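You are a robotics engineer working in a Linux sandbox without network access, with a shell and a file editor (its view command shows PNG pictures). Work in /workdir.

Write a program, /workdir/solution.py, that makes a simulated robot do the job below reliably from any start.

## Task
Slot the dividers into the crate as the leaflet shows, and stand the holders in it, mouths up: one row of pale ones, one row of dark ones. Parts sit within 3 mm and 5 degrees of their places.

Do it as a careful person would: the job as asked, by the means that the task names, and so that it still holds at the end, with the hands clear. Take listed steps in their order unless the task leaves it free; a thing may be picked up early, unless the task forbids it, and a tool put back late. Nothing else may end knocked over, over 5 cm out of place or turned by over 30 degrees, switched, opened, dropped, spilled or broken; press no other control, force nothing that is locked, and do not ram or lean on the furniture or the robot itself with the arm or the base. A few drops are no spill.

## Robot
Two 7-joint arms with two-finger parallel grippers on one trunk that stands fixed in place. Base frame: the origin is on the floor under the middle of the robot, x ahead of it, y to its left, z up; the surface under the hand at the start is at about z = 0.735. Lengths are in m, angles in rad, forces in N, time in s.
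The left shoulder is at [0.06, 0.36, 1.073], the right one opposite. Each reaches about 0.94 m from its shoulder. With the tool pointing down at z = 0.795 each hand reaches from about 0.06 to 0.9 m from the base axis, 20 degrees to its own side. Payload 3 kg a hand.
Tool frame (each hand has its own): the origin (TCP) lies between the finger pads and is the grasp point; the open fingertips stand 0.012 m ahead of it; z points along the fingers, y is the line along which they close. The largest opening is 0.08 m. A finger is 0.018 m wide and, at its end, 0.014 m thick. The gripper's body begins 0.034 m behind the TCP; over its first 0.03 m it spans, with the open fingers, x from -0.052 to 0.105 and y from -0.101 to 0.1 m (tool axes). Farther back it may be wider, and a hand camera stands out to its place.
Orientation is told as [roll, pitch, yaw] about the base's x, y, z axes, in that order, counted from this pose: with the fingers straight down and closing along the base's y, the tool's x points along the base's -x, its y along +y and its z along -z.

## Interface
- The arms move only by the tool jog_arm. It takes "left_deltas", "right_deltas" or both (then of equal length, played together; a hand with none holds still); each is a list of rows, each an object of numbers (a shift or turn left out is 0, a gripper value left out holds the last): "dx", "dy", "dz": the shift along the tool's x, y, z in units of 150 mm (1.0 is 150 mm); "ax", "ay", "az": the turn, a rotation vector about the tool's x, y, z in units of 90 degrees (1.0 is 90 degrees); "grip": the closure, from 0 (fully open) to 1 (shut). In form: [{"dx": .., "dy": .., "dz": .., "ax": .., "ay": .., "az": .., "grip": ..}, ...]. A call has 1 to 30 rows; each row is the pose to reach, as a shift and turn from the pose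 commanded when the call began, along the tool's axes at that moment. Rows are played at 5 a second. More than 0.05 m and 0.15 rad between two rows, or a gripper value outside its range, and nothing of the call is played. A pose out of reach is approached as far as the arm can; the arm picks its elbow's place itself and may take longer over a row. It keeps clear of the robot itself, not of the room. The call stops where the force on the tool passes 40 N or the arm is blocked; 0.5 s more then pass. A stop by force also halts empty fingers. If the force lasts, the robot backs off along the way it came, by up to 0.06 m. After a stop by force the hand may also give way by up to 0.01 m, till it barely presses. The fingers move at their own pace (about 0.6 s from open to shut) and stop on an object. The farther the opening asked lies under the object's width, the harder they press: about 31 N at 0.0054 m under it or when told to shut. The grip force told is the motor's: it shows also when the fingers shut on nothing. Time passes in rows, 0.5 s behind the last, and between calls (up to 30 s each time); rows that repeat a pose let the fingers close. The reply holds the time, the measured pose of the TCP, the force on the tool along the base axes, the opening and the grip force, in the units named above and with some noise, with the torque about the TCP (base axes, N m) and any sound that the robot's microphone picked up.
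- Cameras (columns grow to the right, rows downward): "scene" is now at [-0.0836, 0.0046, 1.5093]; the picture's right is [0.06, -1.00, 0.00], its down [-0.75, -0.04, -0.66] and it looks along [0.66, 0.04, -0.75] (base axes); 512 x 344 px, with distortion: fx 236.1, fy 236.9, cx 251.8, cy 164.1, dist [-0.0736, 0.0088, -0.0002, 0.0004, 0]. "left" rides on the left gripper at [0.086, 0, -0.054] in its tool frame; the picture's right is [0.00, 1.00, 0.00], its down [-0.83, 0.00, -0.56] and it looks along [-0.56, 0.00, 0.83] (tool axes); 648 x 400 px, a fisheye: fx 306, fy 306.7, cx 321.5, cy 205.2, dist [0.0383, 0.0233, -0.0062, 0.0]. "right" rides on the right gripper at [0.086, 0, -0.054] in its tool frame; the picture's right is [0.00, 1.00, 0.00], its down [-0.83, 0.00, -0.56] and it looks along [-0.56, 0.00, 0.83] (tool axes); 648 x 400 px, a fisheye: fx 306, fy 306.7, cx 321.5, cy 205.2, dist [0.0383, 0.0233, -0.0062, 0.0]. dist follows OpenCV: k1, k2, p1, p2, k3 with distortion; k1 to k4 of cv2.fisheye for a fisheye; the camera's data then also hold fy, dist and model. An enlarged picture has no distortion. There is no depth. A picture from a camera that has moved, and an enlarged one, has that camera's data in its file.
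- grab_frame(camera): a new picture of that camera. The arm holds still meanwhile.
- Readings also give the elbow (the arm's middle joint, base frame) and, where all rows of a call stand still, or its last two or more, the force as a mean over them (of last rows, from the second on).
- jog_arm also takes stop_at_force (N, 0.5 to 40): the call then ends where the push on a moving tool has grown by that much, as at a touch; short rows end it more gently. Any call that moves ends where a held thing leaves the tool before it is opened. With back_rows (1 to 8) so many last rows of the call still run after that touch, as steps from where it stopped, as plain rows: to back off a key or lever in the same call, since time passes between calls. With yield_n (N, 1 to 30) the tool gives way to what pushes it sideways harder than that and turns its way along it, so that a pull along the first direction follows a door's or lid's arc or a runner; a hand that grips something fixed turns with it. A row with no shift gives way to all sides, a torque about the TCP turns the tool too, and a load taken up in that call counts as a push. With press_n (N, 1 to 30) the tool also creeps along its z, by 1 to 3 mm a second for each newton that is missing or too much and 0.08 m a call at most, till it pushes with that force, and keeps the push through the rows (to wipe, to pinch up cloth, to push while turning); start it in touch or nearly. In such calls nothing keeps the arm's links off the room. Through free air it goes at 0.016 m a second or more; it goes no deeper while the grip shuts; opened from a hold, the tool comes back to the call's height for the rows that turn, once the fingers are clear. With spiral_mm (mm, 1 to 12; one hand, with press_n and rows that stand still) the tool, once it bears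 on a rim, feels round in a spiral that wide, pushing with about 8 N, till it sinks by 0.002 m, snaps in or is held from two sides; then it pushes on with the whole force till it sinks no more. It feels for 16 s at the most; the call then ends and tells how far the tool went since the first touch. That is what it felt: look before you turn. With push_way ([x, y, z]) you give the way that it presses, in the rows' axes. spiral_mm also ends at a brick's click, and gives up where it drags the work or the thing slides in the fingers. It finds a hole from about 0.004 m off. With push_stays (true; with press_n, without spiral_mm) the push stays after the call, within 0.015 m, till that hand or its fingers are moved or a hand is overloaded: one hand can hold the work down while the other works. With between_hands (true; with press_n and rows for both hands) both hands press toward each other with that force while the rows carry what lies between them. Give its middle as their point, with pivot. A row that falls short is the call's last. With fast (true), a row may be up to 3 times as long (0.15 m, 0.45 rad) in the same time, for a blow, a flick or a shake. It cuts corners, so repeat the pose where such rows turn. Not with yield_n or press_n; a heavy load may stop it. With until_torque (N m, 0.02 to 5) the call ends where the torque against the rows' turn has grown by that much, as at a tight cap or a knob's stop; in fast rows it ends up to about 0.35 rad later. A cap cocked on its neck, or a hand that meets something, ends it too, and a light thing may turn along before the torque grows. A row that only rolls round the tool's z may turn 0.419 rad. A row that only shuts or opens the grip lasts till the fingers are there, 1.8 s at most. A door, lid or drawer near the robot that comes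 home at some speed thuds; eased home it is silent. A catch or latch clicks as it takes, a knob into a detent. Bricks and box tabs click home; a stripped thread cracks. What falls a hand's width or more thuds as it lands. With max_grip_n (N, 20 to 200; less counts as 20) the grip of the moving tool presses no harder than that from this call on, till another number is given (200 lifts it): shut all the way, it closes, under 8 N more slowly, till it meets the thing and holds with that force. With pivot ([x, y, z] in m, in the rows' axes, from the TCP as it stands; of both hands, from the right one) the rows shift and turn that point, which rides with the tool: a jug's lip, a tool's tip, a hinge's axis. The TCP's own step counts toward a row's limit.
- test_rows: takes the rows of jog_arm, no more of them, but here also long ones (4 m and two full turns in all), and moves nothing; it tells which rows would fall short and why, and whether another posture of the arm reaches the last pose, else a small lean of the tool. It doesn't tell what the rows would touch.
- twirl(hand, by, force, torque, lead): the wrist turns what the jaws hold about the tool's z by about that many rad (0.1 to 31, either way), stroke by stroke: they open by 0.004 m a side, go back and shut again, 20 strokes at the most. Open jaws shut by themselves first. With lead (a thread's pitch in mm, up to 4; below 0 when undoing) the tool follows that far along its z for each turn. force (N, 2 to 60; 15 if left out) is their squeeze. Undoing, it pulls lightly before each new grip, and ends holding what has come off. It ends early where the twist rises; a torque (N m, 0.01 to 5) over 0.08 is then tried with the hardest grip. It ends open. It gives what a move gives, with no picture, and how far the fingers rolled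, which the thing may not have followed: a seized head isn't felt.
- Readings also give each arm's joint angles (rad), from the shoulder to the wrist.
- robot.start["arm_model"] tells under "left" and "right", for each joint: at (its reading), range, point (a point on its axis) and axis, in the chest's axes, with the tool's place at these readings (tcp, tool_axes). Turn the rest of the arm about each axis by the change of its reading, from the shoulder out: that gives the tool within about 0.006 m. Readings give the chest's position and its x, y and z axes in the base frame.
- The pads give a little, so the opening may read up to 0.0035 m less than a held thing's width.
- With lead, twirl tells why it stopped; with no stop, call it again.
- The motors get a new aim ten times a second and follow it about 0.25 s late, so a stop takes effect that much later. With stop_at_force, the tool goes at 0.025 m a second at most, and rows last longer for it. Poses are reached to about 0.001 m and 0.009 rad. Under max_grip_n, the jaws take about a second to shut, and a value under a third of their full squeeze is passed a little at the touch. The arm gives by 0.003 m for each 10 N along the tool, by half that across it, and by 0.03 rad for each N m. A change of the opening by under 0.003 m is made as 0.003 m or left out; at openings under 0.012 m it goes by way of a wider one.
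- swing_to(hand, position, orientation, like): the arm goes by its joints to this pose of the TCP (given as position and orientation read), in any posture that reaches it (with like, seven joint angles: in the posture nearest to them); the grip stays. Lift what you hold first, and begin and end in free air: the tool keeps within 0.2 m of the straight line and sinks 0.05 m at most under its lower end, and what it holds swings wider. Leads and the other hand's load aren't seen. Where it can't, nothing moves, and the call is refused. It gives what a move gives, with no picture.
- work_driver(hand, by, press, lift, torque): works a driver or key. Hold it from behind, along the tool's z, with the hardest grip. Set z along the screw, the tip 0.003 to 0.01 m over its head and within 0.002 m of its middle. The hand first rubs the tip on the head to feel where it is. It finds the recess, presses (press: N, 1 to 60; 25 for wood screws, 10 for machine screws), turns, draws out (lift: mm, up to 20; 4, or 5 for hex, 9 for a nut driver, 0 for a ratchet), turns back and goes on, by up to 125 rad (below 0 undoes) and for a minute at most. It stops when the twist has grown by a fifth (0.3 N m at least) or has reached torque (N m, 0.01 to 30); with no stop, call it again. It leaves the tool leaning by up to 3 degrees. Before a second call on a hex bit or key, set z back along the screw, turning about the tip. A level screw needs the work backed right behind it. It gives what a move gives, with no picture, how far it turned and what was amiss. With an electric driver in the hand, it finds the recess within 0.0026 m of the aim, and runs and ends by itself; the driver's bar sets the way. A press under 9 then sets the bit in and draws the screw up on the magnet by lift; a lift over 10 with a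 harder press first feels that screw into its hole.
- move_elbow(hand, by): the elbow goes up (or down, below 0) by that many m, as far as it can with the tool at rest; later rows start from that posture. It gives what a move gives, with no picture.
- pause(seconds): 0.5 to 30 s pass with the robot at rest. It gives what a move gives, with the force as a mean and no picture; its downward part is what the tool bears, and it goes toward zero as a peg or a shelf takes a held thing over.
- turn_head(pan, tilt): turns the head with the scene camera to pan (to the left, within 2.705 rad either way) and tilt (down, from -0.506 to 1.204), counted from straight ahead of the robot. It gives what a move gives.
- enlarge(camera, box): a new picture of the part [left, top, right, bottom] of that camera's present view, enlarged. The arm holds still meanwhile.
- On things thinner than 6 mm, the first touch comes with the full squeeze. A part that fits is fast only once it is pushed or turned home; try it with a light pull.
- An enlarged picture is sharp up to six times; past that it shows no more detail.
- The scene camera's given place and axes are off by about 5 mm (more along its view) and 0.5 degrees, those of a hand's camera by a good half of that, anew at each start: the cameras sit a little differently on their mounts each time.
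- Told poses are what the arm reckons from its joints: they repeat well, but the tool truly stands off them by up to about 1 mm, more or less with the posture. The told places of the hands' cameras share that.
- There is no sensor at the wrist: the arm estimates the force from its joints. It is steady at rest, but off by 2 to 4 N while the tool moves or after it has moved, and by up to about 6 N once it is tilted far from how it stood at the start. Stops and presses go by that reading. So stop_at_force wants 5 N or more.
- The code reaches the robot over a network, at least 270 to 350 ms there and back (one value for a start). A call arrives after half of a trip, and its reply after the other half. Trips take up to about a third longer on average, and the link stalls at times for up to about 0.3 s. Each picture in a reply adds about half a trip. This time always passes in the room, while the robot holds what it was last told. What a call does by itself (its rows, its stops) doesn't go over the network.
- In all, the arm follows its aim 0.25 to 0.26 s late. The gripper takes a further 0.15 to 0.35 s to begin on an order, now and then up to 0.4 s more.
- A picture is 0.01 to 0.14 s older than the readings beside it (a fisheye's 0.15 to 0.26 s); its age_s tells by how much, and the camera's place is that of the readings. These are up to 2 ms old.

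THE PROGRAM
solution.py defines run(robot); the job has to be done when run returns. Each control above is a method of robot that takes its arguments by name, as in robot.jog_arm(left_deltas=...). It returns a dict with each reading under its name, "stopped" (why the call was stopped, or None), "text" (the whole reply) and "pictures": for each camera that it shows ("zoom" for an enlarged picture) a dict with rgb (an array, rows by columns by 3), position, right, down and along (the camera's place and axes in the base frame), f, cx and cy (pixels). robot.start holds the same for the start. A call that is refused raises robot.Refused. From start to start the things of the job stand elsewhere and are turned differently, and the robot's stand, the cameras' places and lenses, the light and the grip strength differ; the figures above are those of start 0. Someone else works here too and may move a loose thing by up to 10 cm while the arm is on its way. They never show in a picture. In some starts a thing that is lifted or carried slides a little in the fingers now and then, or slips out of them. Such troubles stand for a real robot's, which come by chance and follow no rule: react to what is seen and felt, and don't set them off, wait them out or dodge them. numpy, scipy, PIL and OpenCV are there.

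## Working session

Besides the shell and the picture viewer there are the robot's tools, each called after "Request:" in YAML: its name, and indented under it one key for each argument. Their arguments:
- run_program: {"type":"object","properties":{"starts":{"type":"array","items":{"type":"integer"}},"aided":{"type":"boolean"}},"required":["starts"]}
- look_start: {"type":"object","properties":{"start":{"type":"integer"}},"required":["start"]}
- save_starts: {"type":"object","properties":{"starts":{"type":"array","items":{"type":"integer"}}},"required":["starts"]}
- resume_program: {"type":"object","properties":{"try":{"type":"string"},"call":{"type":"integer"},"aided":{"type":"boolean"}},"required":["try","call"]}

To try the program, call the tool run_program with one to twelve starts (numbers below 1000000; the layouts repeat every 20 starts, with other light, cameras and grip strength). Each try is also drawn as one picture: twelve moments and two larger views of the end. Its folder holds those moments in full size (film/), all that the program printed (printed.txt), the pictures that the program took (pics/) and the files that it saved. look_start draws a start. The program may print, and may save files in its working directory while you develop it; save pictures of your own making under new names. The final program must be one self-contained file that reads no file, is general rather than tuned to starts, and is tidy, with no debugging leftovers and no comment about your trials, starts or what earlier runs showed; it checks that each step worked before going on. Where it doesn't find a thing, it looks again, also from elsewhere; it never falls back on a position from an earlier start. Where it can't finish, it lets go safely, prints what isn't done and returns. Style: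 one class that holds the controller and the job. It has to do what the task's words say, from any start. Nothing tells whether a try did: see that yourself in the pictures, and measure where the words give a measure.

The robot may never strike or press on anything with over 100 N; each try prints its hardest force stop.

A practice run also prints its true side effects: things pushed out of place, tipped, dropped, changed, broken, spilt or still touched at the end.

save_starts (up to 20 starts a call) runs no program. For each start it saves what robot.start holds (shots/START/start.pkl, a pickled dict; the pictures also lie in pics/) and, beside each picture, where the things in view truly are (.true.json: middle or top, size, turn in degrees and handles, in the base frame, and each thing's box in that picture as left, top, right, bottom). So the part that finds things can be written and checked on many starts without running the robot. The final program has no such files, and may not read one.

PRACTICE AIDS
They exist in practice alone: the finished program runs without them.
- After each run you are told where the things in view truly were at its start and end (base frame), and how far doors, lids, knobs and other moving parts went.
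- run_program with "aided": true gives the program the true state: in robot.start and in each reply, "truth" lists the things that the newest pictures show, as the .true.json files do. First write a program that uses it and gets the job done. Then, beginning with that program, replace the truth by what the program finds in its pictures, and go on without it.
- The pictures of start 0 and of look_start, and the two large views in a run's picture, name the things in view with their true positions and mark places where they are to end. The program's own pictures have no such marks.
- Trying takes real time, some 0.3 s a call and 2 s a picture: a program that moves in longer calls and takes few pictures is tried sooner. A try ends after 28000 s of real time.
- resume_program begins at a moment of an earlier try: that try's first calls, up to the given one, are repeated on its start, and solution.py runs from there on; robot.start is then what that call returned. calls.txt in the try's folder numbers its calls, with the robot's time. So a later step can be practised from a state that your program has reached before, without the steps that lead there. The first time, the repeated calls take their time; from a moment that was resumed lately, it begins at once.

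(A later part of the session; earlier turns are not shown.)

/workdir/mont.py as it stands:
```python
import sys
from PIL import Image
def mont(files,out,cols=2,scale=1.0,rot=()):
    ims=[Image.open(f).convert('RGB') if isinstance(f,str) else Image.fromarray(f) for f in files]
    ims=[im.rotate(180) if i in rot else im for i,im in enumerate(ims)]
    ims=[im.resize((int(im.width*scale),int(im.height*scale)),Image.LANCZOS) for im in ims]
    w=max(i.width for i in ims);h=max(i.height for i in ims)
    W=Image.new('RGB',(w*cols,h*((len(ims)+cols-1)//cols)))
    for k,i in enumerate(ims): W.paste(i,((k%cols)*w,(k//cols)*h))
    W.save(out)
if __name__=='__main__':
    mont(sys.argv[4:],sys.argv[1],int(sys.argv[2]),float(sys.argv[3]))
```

View /workdir/tmp/a.png

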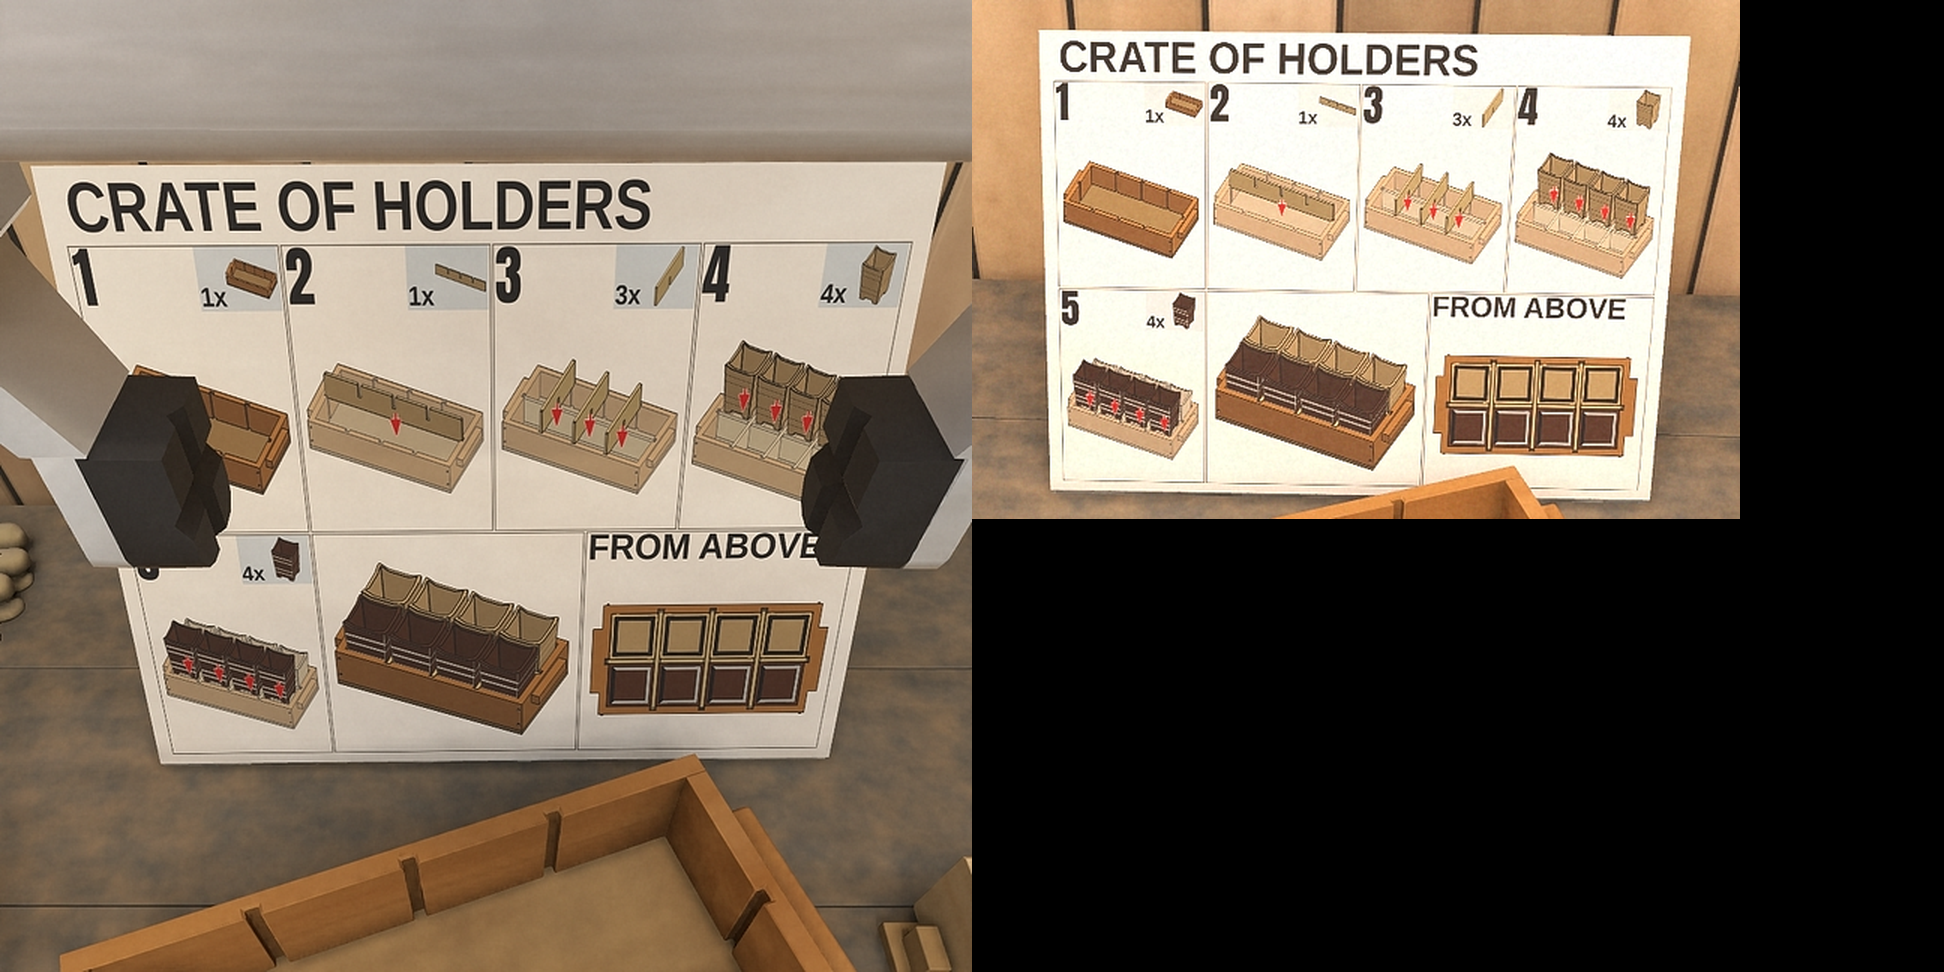

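View /workdir/tmp/b.png

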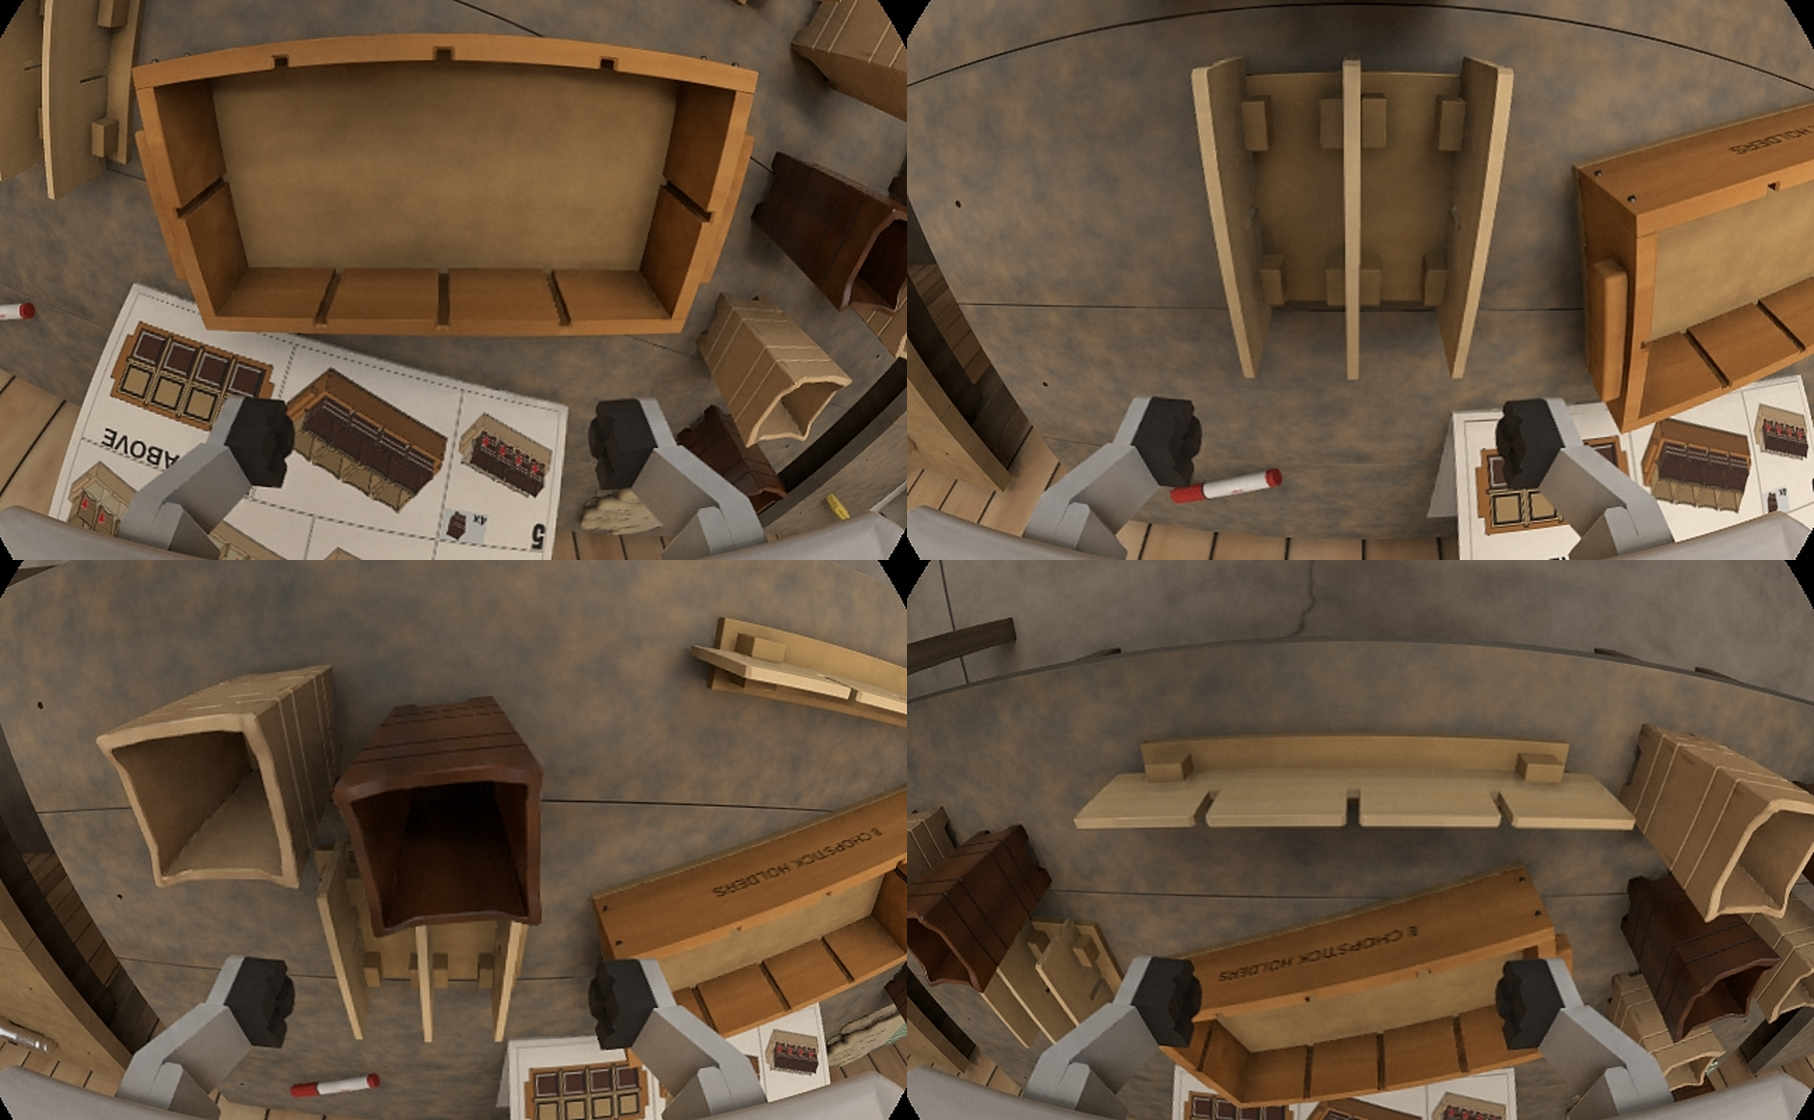

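View /workdir/tmp/c.png

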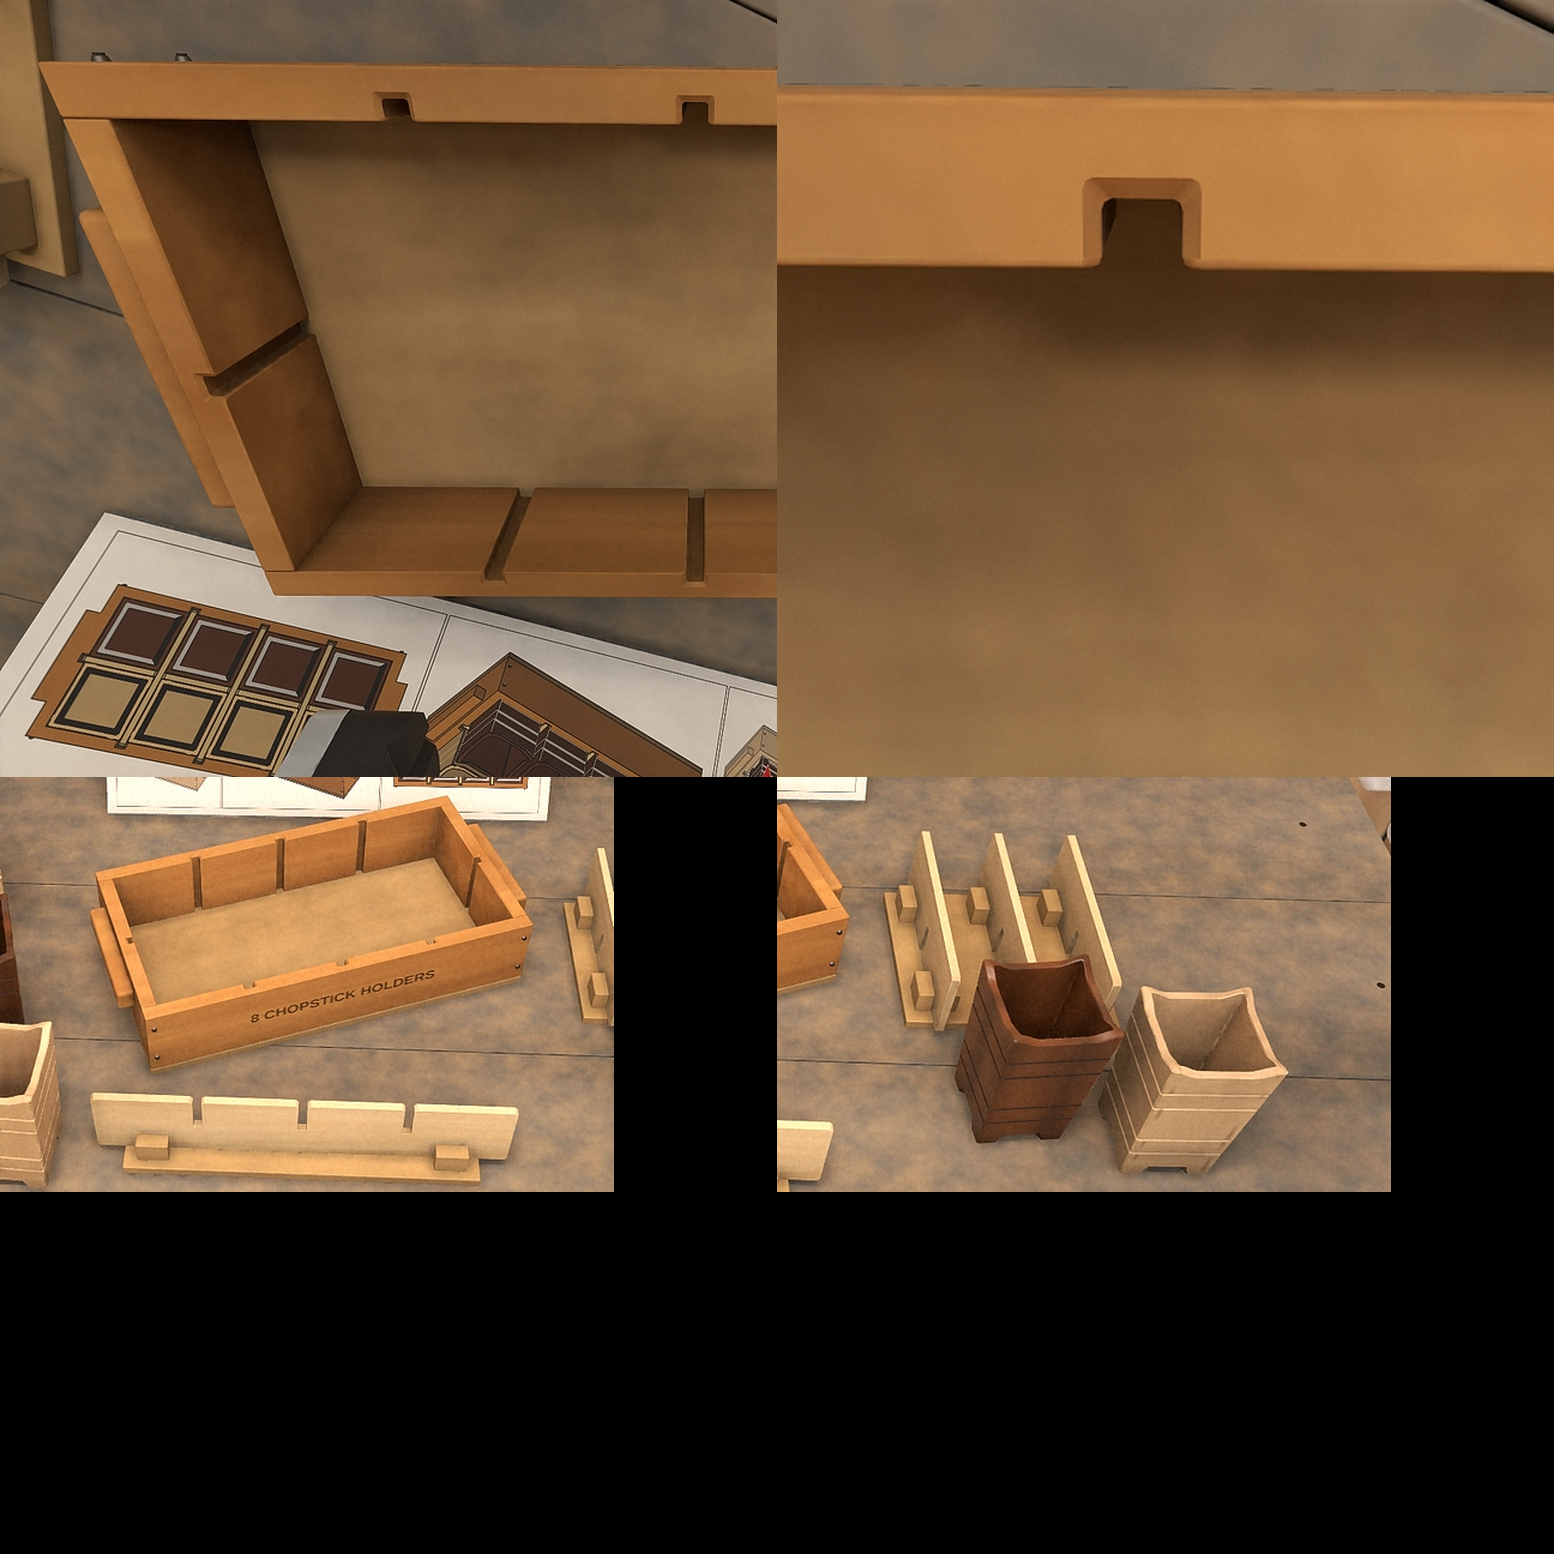

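```bash
cd /workdir; cat > solution.py <<'E'
import numpy as np, pickle
from scipy.spatial.transform import Rotation as Rot
R0=np.diag([-1.,1,-1])
def run(robot):
    st=robot.start
    log=[]
    cmd={h:(np.array(st[h+'_position']),Rot.from_euler('xyz',st[h+'_orientation']).as_matrix()@R0) for h in('left','right')}
    def go(h,p,rpy,grip=None):
        p0,r0=cmd[h]; r1=Rot.from_euler('xyz',rpy).as_matrix()@R0
        d=r0.T@(np.array(p)-p0); w=Rot.from_matrix(r0.T@r1).as_rotvec()
        n=int(max(np.linalg.norm(d)/0.04,np.linalg.norm(w)/0.13))+1
        rows=[dict(zip(('dx','dy','dz','ax','ay','az'),map(float,np.r_[d*k/n/.15,w*k/n/(np.pi/2)]))) for k in list(range(1,n+1))+[n]]
        if grip is not None:
            for x in rows: x['grip']=grip
        r=robot.jog_arm(**{h+'_deltas':rows})
        cmd[h]=(np.array(p),r1)
        print(h,p,rpy,r[h+'_position'],r[h+'_orientation'],r['stopped'],r[h+'_joint angles'])
        return r
    def pic(tag,h,box=None):
        r=robot.grab_frame(camera=h) if box is None else robot.enlarge(camera=h,box=box)
        log.append((tag,h,r))
    go('left',[0.5,0.5,1.05],[0,0,0])
    go('right',[0.6,-0.1,1.05],[0,0,0])
    c=np.array([0.64,0,0])
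    for yaw,z,back in [(0.366,0.97,0.03),(0.366-1.2,0.97,0.03),(0.366,0.90,0.0),(0.366+1.57,0.97,0.0),(0.366+3.14,0.99,0.0)]:
        p=c+[-back*np.cos(yaw),-back*np.sin(yaw),z]
        go('right',p,[0,0,yaw]); pic('crate','right'); pic('cratez','right',[110,0,540,300])
    go('right',[0.6,0,1.0],[0,0,1.57])
    go('right',[0.6,0,1.0],[0,0,0])
    go('right',[0.62,0,0.95],[0.35,0.3,0.36]); pic('crate','right'); pic('cratez','right',[110,0,540,300])
    go('right',[0.5,-0.3,1.0],[0,0,0])
    for yaw,p in [(0,[0.50,-0.33,0.93]),(1.57,[0.49,-0.36,0.93]),(3.14,[0.52,-0.33,0.93])]:
        go('right',p,[0,0,yaw]); pic('holder','right'); pic('holderz','right',[140,0,500,300])
    go('right',[0.64,-0.33,0.95],[0,0,1.57]); pic('short','right'); pic('shortz','right',[140,0,500,300])
    go('right',[0.5,-0.3,1.0],[0,0,0])
    go('right',[0.35,-0.34,0.90],[0,-0.5,0]); pic('holder','right'); pic('holderz','right',[140,60,500,300])
    go('right',[0.35,-0.2,1.0],[0,0,0])
    go('right',[0.33,0.0,0.90],[0,0,0]); pic('long','right'); pic('longz','right',[110,60,540,300])
    go('right',[0.45,-0.2,1.0],[0,0,0]); 
    go('left',[0.45,0.2,1.05],[0,0,0]); 
    go('left',[0.45,0.15,1.05],[0,-0.8,-1.57]); pic('hand','left',[170,50,480,330])
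    go('right',[0.45,-0.2,1.0],[0,0,1.57],0.6); pic('hand','left',[170,50,480,330]); pic('fingers','right')
    go('right',[0.45,-0.2,1.0],[0,0,3.14],0.93); pic('hand','left',[170,50,480,330]); pic('fingers','right')
    go('right',[0.45,-0.2,1.0],[0,0,1.57])
    go('right',[0.45,-0.2,1.0],[0,0,-0.8],0); pic('hand','left',[170,50,480,330]); pic('fingers','right')
    pic('scene','scene',[215,125,310,205])
    pickle.dump(log,open('log.pkl','wb'))
E
cat > cam.py <<'E'
import numpy as np, cv2
from scipy.spatial.transform import Rotation as Rot
def proj(p,X,dR=None,dp=None):
    R=np.array([p['right'],p['down'],p['along']]); 
    c=(np.asarray(X,float)-p['position'])@R.T
    return projc(p,c)
def projc(p,c):
    f,fy=p['f'],p.get('fy',p['f']); m=p.get('model')
    x,y,z=c[...,0],c[...,1],c[...,2]
    if m=='fisheye':
        r=np.hypot(x,y)+1e-12; t=np.arctan2(r,z); k=p['dist']; t2=t*t
        s=t*(1+t2*(k[0]+t2*(k[1]+t2*(k[2]+t2*k[3]))))/r
        u,v=x*s,y*s
    else:
        u,v=x/z,y/z
        if m=='radial':
            k1,k2,p1,p2,k3=p['dist']; r2=u*u+v*v; g=1+r2*(k1+r2*(k2+r2*k3))
            u,v=u*g+2*p1*u*v+p2*(r2+2*u*u), v*g+p1*(r2+2*v*v)+2*p2*u*v
    return np.stack([u*f+p['cx'],v*fy+p['cy']],-1)
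def ortho(p,o,a,b,ra,rb,res):
    A,B=np.meshgrid(np.arange(ra[0],ra[1],res),np.arange(rb[0],rb[1],res))
    X=np.array(o)+A[...,None]*np.array(a)+B[...,None]*np.array(b)
    uv=proj(p,X).astype(np.float32)
    return cv2.remap(p['rgb'],uv[...,0],uv[...,1],cv2.INTER_CUBIC)
E
```

```text
(no output)
```

Request:
run_program:
  starts: [0]
  aided: true

```text
start 0: the program ran to its end; ended at 97 s after 58 calls; force stops 0; side effects: none; picture: runs/004_start0/film.png
truly, at the start (base frame, m): carrying crate middle [0.64, -0.001, 0.77], turned 111.0 degrees; long divider middle [0.435, 0.0, 0.772], turned -90.0 degrees; short divider middle [0.64, -0.25, 0.772], turned 0.0 degrees; short divider middle [0.64, -0.305, 0.772], turned 0.0 degrees; short divider middle [0.64, -0.36, 0.772], turned 0.0 degrees; bare holder middle [0.427, 0.214, 0.794], turned 177.0 degrees; bare holder middle [0.555, 0.38, 0.794], turned -85.0 degrees; bare holder middle [0.668, 0.295, 0.794], turned -74.0 degrees; bare holder middle [0.482, -0.383, 0.794], turned 92.0 degrees; stained holder middle [0.45, 0.396, 0.794], turned -168.0 degrees; stained holder middle [0.545, 0.258, 0.794], turned 15.0 degrees; stained holder middle [0.801, 0.392, 0.794], turned -6.0 degrees; stained holder middle [0.504, -0.289, 0.794], turned -84.0 degrees; leaflet middle [0.913, -0.014, 0.868], turned -89.0 degrees
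truly, at the end (base frame, m): carrying crate middle [0.64, -0.001, 0.77], turned 111.0 degrees; long divider middle [0.435, 0.0, 0.772], turned -90.0 degrees; short divider middle [0.64, -0.25, 0.772], turned 0.0 degrees; short divider middle [0.64, -0.305, 0.772], turned 0.0 degrees; short divider middle [0.64, -0.36, 0.772], turned 0.0 degrees; bare holder middle [0.427, 0.214, 0.794], turned 177.0 degrees; bare holder middle [0.555, 0.38, 0.794], turned -85.0 degrees; bare holder middle [0.668, 0.295, 0.794], turned -74.0 degrees; bare holder middle [0.482, -0.383, 0.794], turned 92.0 degrees; stained holder middle [0.45, 0.396, 0.794], turned -168.0 degrees; stained holder middle [0.545, 0.258, 0.794], turned 15.0 degrees; stained holder middle [0.801, 0.392, 0.794], turned -6.0 degrees; stained holder middle [0.514, -0.225, 0.794], turned -92.0 degrees
 [0.6, 0, 1.0] [0, 0, 0] [0.5991, -0.0, 1.0001] [0.002, 0.002, -0.002] None [0.351, 0.379, 0.269, 1.756, -0.113, 1.023, 0.661]
right [0.62, 0, 0.95] [0.35, 0.3, 0.36] [0.6196, -0.0005, 0.9499] [0.353, 0.299, 0.363] None [0.141, 0.67, 0.428, 1.473, 0.14, 1.285, 0.15]
right [0.5, -0.3, 1.0] [0, 0, 0] [0.4995, -0.3004, 1.0] [0.0, -0.002, 0.0] None [-0.108, -0.222, 0.243, 2.51, 0.07, 0.848, 0.082]
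right [0.5, -0.33, 0.93] [0, 0, 0] [0.5, -0.3302, 0.9303] [0.0, 0.0, 0.001] None [-0.141, -0.084, 0.211, 2.58, 0.03, 0.644, 0.045]
right [0.49, -0.36, 0.93] [0, 0, 1.57] [0.4899, -0.3598, 0.9298] [0.002, -0.002, 1.571] None [-0.068, -0.112, 0.068, 2.615, 0.016, 0.641, -1.583]
right [0.52, -0.33, 0.93] [0, 0, 3.14] [0.5203, -0.3295, 0.93] [0.003, 0.002, -3.14] None [0.037, -0.028, 0.03, 2.515, -0.005, 0.653, -3.072]
right [0.64, -0.33, 0.95] [0, 0, 1.57] [0.6399, -0.3304, 0.9501] [0.002, -0.002, 1.569] None [0.096, 0.244, -0.047, 2.079, 0.017, 0.82, -1.531]
right [0.5, -0.3, 1.0] [0, 0, 0] [0.4996, -0.2999, 0.9995] [-0.004, 0.003, 0.0] None [0.15, -0.213, -0.014, 2.506, -0.007, 0.85, 0.141]
right [0.35, -0.34, 0.9] [0, -0.5, 0] [0.3846, -0.3316, 0.9231] [-0.003, -0.387, 0.002] None [-0.723, -0.979, 1.269, 3.035, 1.534, 0.716, -0.82]
right [0.35, -0.2, 1.0] [0, 0, 0] [0.3961, -0.1912, 1.0228] [-0.003, 0.117, 0.0] None [-0.799, -0.965, 1.101, 2.532, 0.827, 1.426, -0.237]
right [0.33, 0.0, 0.9] [0, 0, 0] [0.3652, 0.0092, 0.9253] [-0.002, 0.117, 0.0] None [-0.822, -0.984, 1.567, 2.304, 1.119, 1.311, 0.101]
right [0.45, -0.2, 1.0] [0, 0, 0] [0.4958, -0.1912, 1.0107] [-0.002, 0.117, 0.0] None [-1.196, -0.853, 1.365, 2.269, 0.85, 1.372, -0.279]
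left [0.45, 0.2, 1.05] [0, 0, 0] [0.4501, 0.1988, 1.05] [0.002, 0.0, 0.002] None [0.183, -0.363, 0.201, 2.505, 0.082, 0.997, 0.326]
left [0.45, 0.15, 1.05] [0, -0.8, -1.57] [0.4503, 0.1497, 1.0497] [-0.003, -0.8, -1.566] None [0.88, -0.419, -0.572, 2.628, 0.813, 0.766, -1.824]
right [0.45, -0.2, 1.0] [0, 0, 1.57] [0.496, -0.191, 1.0112] [0.117, 0.004, 1.573] None [-1.044, -0.482, 1.323, 2.306, 0.538, 1.152, -1.621]
right [0.45, -0.2, 1.0] [0, 0, 3.14] [0.4957, -0.1904, 1.0109] [0.0, -0.117, 3.14] None [-0.778, -0.237, 1.105, 2.327, 0.284, 1.056, -2.993]
right [0.45, -0.2, 1.0] [0, 0, 1.57] [0.4954, -0.1904, 1.0104] [0.113, 0.003, 1.567] None [-1.038, -0.478, 1.319, 2.311, 0.538, 1.145, -1.614]
right [0.45, -0.2, 1.0] [0, 0, -0.8] [0.4955, -0.1904, 1.0108] [-0.084, 0.08, -0.803] None [-1.239, -1.007, 1.351, 2.253, 0.958, 1.484, 0.447]
```

```bash
cd /workdir; ls runs/004_start0; python3 -c "
import pickle
from mont import *
L=pickle.load(open('runs/004_start0/log.pkl','rb'))
for i,(t,h,r) in enumerate(L):
    print(i,t,r['clock'],r[(h if h!='scene' else 'right')+'_position'],[x['centre'][:2] for x in r['truth'] if x['name'].startswith('st') and x['centre'][1]<0], r['right_opening'])
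g=lambda i:list(L[i][2]['pictures'].values())[0]['rgb']
mont([g(i) for i,l in enumerate(L) if l[0] in('hand',)]+[g(i) for i,l in enumerate(L) if l[0] in('fingers',)][:2],'tmp/a.png',3,0.95)
mont([g(i) for i,l in enumerate(L) if l[0] in('holderz','shortz','longz')],'tmp/b.png',3,0.95)
"
```

```text
calls.txt
film
film.png
log.pkl
pics
printed.txt
solution.pyTraceback (most recent call last):
  File "<string>", line 6, in <module>
    print(i,t,r['clock'],r[(h if h!='scene' else 'right')+'_position'],[x['centre'][:2] for x in r['truth'] if x['name'].startswith('st') and x['centre'][1]<0], r['right_opening'])
              ~^^^^^^^^^
KeyError: 'clock'
```

View /workdir/tmp/a.png

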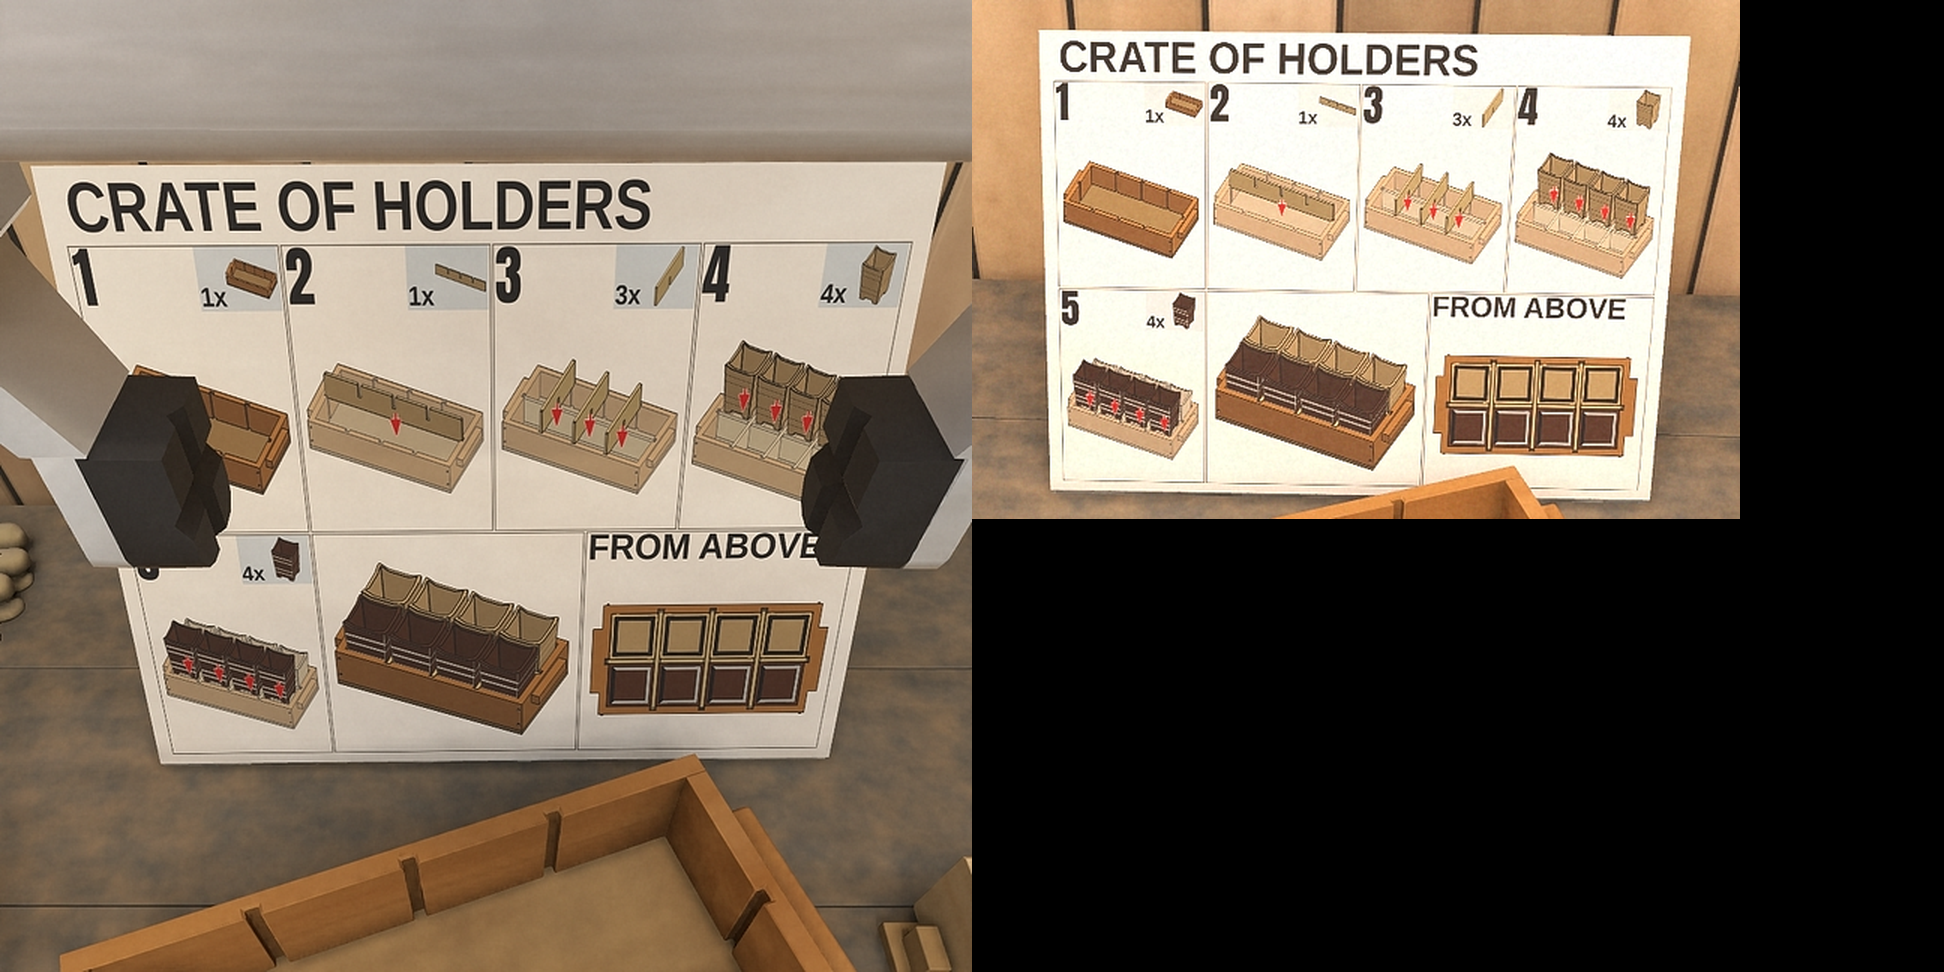

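View /workdir/tmp/b.png

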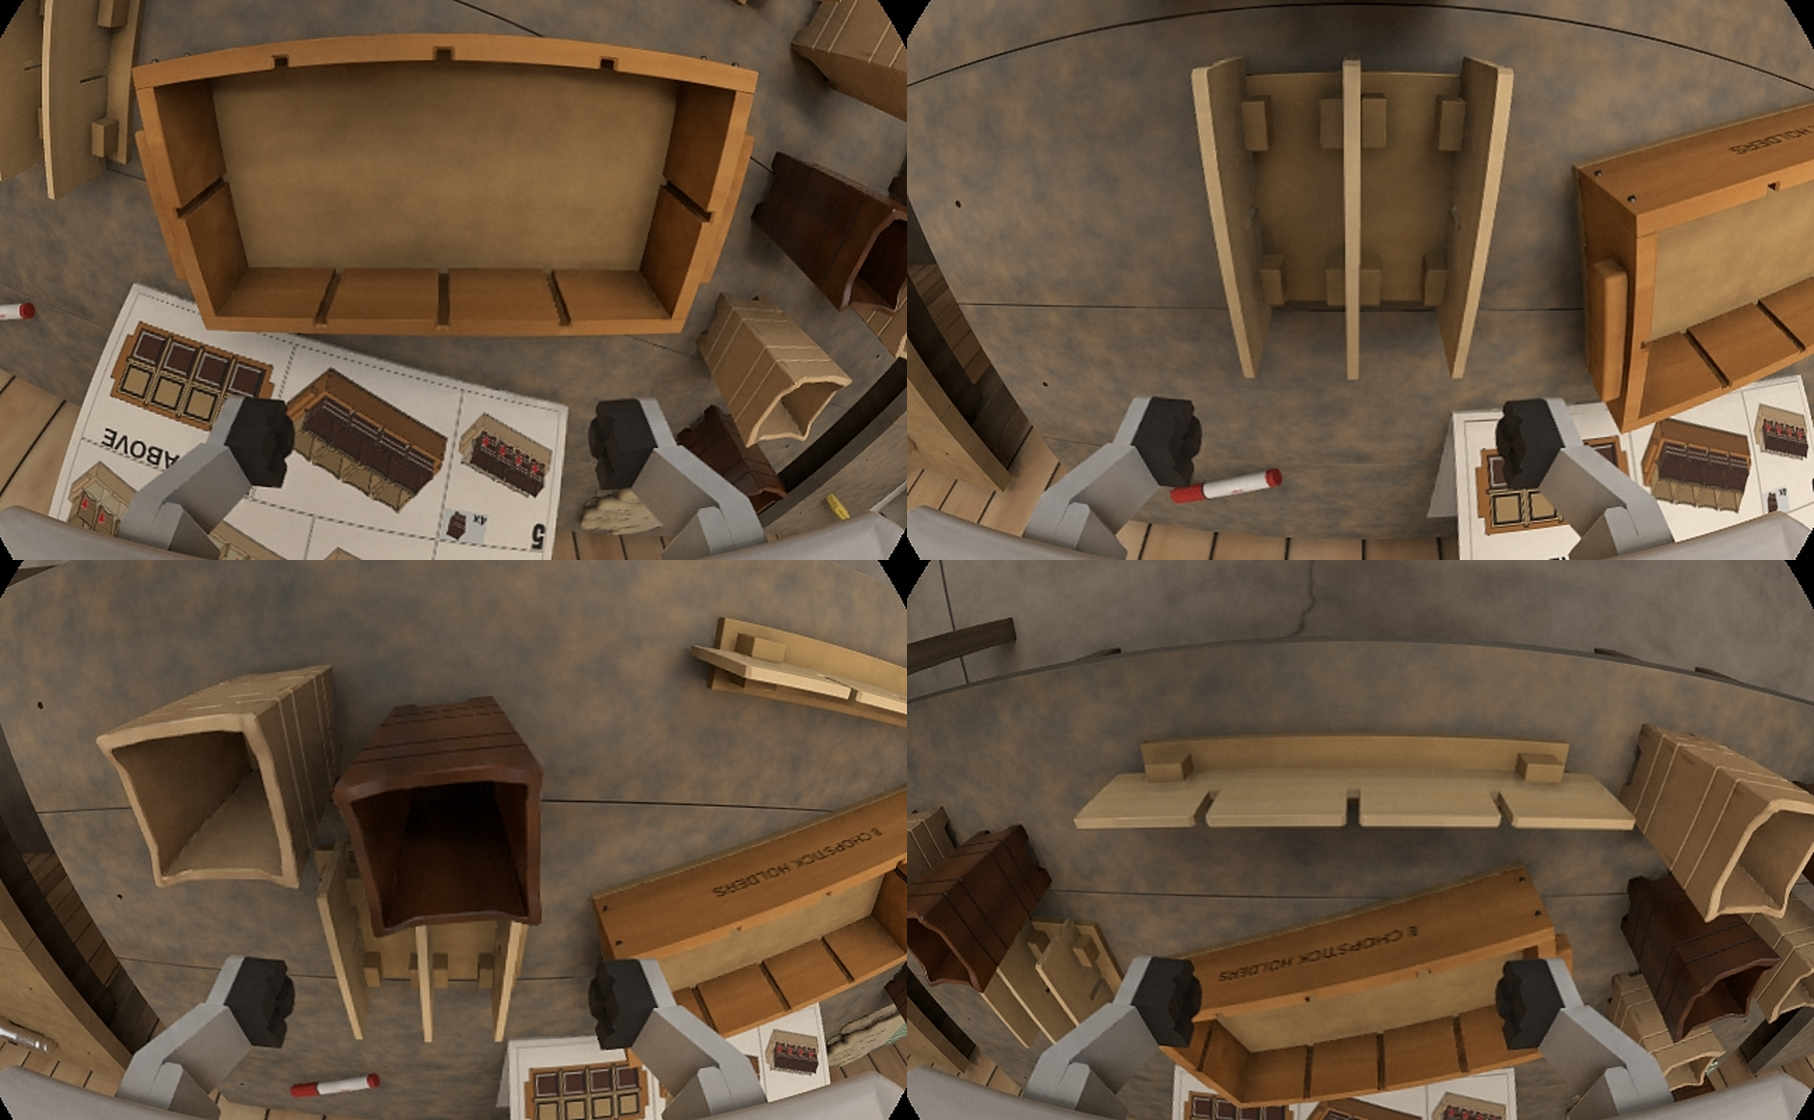

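```bash
cd /workdir; python3 -c "
import pickle
from mont import *
L=pickle.load(open('runs/004_start0/log.pkl','rb'))
print(list(L[0][2]), L[0][2]['text'])
for i,(t,h,r) in enumerate(L):
    print(i,t,list(r['pictures'].values())[0]['position'],[x['centre'][:2] for x in r['truth'] if x['name'].startswith('st') and x['centre'][1]<0])
g=lambda i:list(L[i][2]['pictures'].values())[0]['rgb']
mont([g(i) for i,l in enumerate(L) if l[0] in('hand',)]+[g(i) for i,l in enumerate(L) if l[0] in('fingers',)][:2],'tmp/d.png',3,0.85)
mont([g(i) for i,l in enumerate(L) if l[0] in('holderz','shortz','longz')],'tmp/e.png',3,0.85)
"
```

```text
['stopped', 'text', 'taken', 'truth', 'pictures'] taken
0 crate [ 0.5315 -0.0413  1.0238] [[0.504, -0.289]]
1 cratez [ 0.5315 -0.0412  1.0239] [[0.504, -0.289]]
2 crate [0.5621 0.0861 1.0246] [[0.504, -0.289]]
3 cratez [0.5621 0.0861 1.0247] [[0.504, -0.289]]
4 crate [ 0.56   -0.0308  0.9544] [[0.504, -0.289]]
5 cratez [ 0.56   -0.0307  0.9544] [[0.504, -0.289]]
6 crate [ 0.6706 -0.0804  1.0252] [[0.504, -0.289]]
7 cratez [ 0.6706 -0.0804  1.0252] [[0.504, -0.289]]
8 crate [0.7206 0.0301 1.0444] [[0.504, -0.289]]
9 cratez [0.7206 0.0301 1.0444] [[0.504, -0.289]]
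10 crate [ 0.5634 -0.0416  1.0243] [[0.504, -0.289]]
11 cratez [ 0.5634 -0.0416  1.0243] [[0.504, -0.289]]
12 holder [ 0.414  -0.3298  0.9844] [[0.514, -0.225]]
13 holderz [ 0.414  -0.3298  0.9844] [[0.514, -0.225]]
14 holder [ 0.4899 -0.4459  0.9842] [[0.514, -0.225]]
15 holderz [ 0.4899 -0.4459  0.9842] [[0.514, -0.225]]
16 holder [ 0.6068 -0.3293  0.9849] [[0.514, -0.225]]
17 holderz [ 0.6068 -0.3293  0.9849] [[0.514, -0.225]]
18 short [ 0.6403 -0.4166  1.0042] [[0.514, -0.225]]
19 shortz [ 0.6403 -0.4166  1.0043] [[0.514, -0.225]]
20 holder [ 0.2852 -0.3303  0.9408] [[0.514, -0.225]]
21 holderz [ 0.2855 -0.3299  0.9409] [[0.514, -0.225]]
22 long [0.2858 0.0099 0.9894] [[0.514, -0.225]]
23 longz [0.2859 0.0098 0.9894] [[0.514, -0.225]]
24 hand [0.45   0.2487 1.0262] [[0.514, -0.225]]
25 hand [0.4501 0.2486 1.0262] [[0.514, -0.225]]
26 fingers [ 0.5025 -0.2765  1.0654] [[0.514, -0.225]]
27 hand [0.45   0.2487 1.0262] [[0.514, -0.225]]
28 fingers [ 0.5882 -0.1903  1.055 ] [[0.514, -0.225]]
29 hand [0.45   0.2487 1.0262] [[0.514, -0.225]]
30 fingers [ 0.4426 -0.1286  1.0718] [[0.514, -0.225]]
31 scene [-0.0836  0.0046  1.5093] [[0.514, -0.225]]
```

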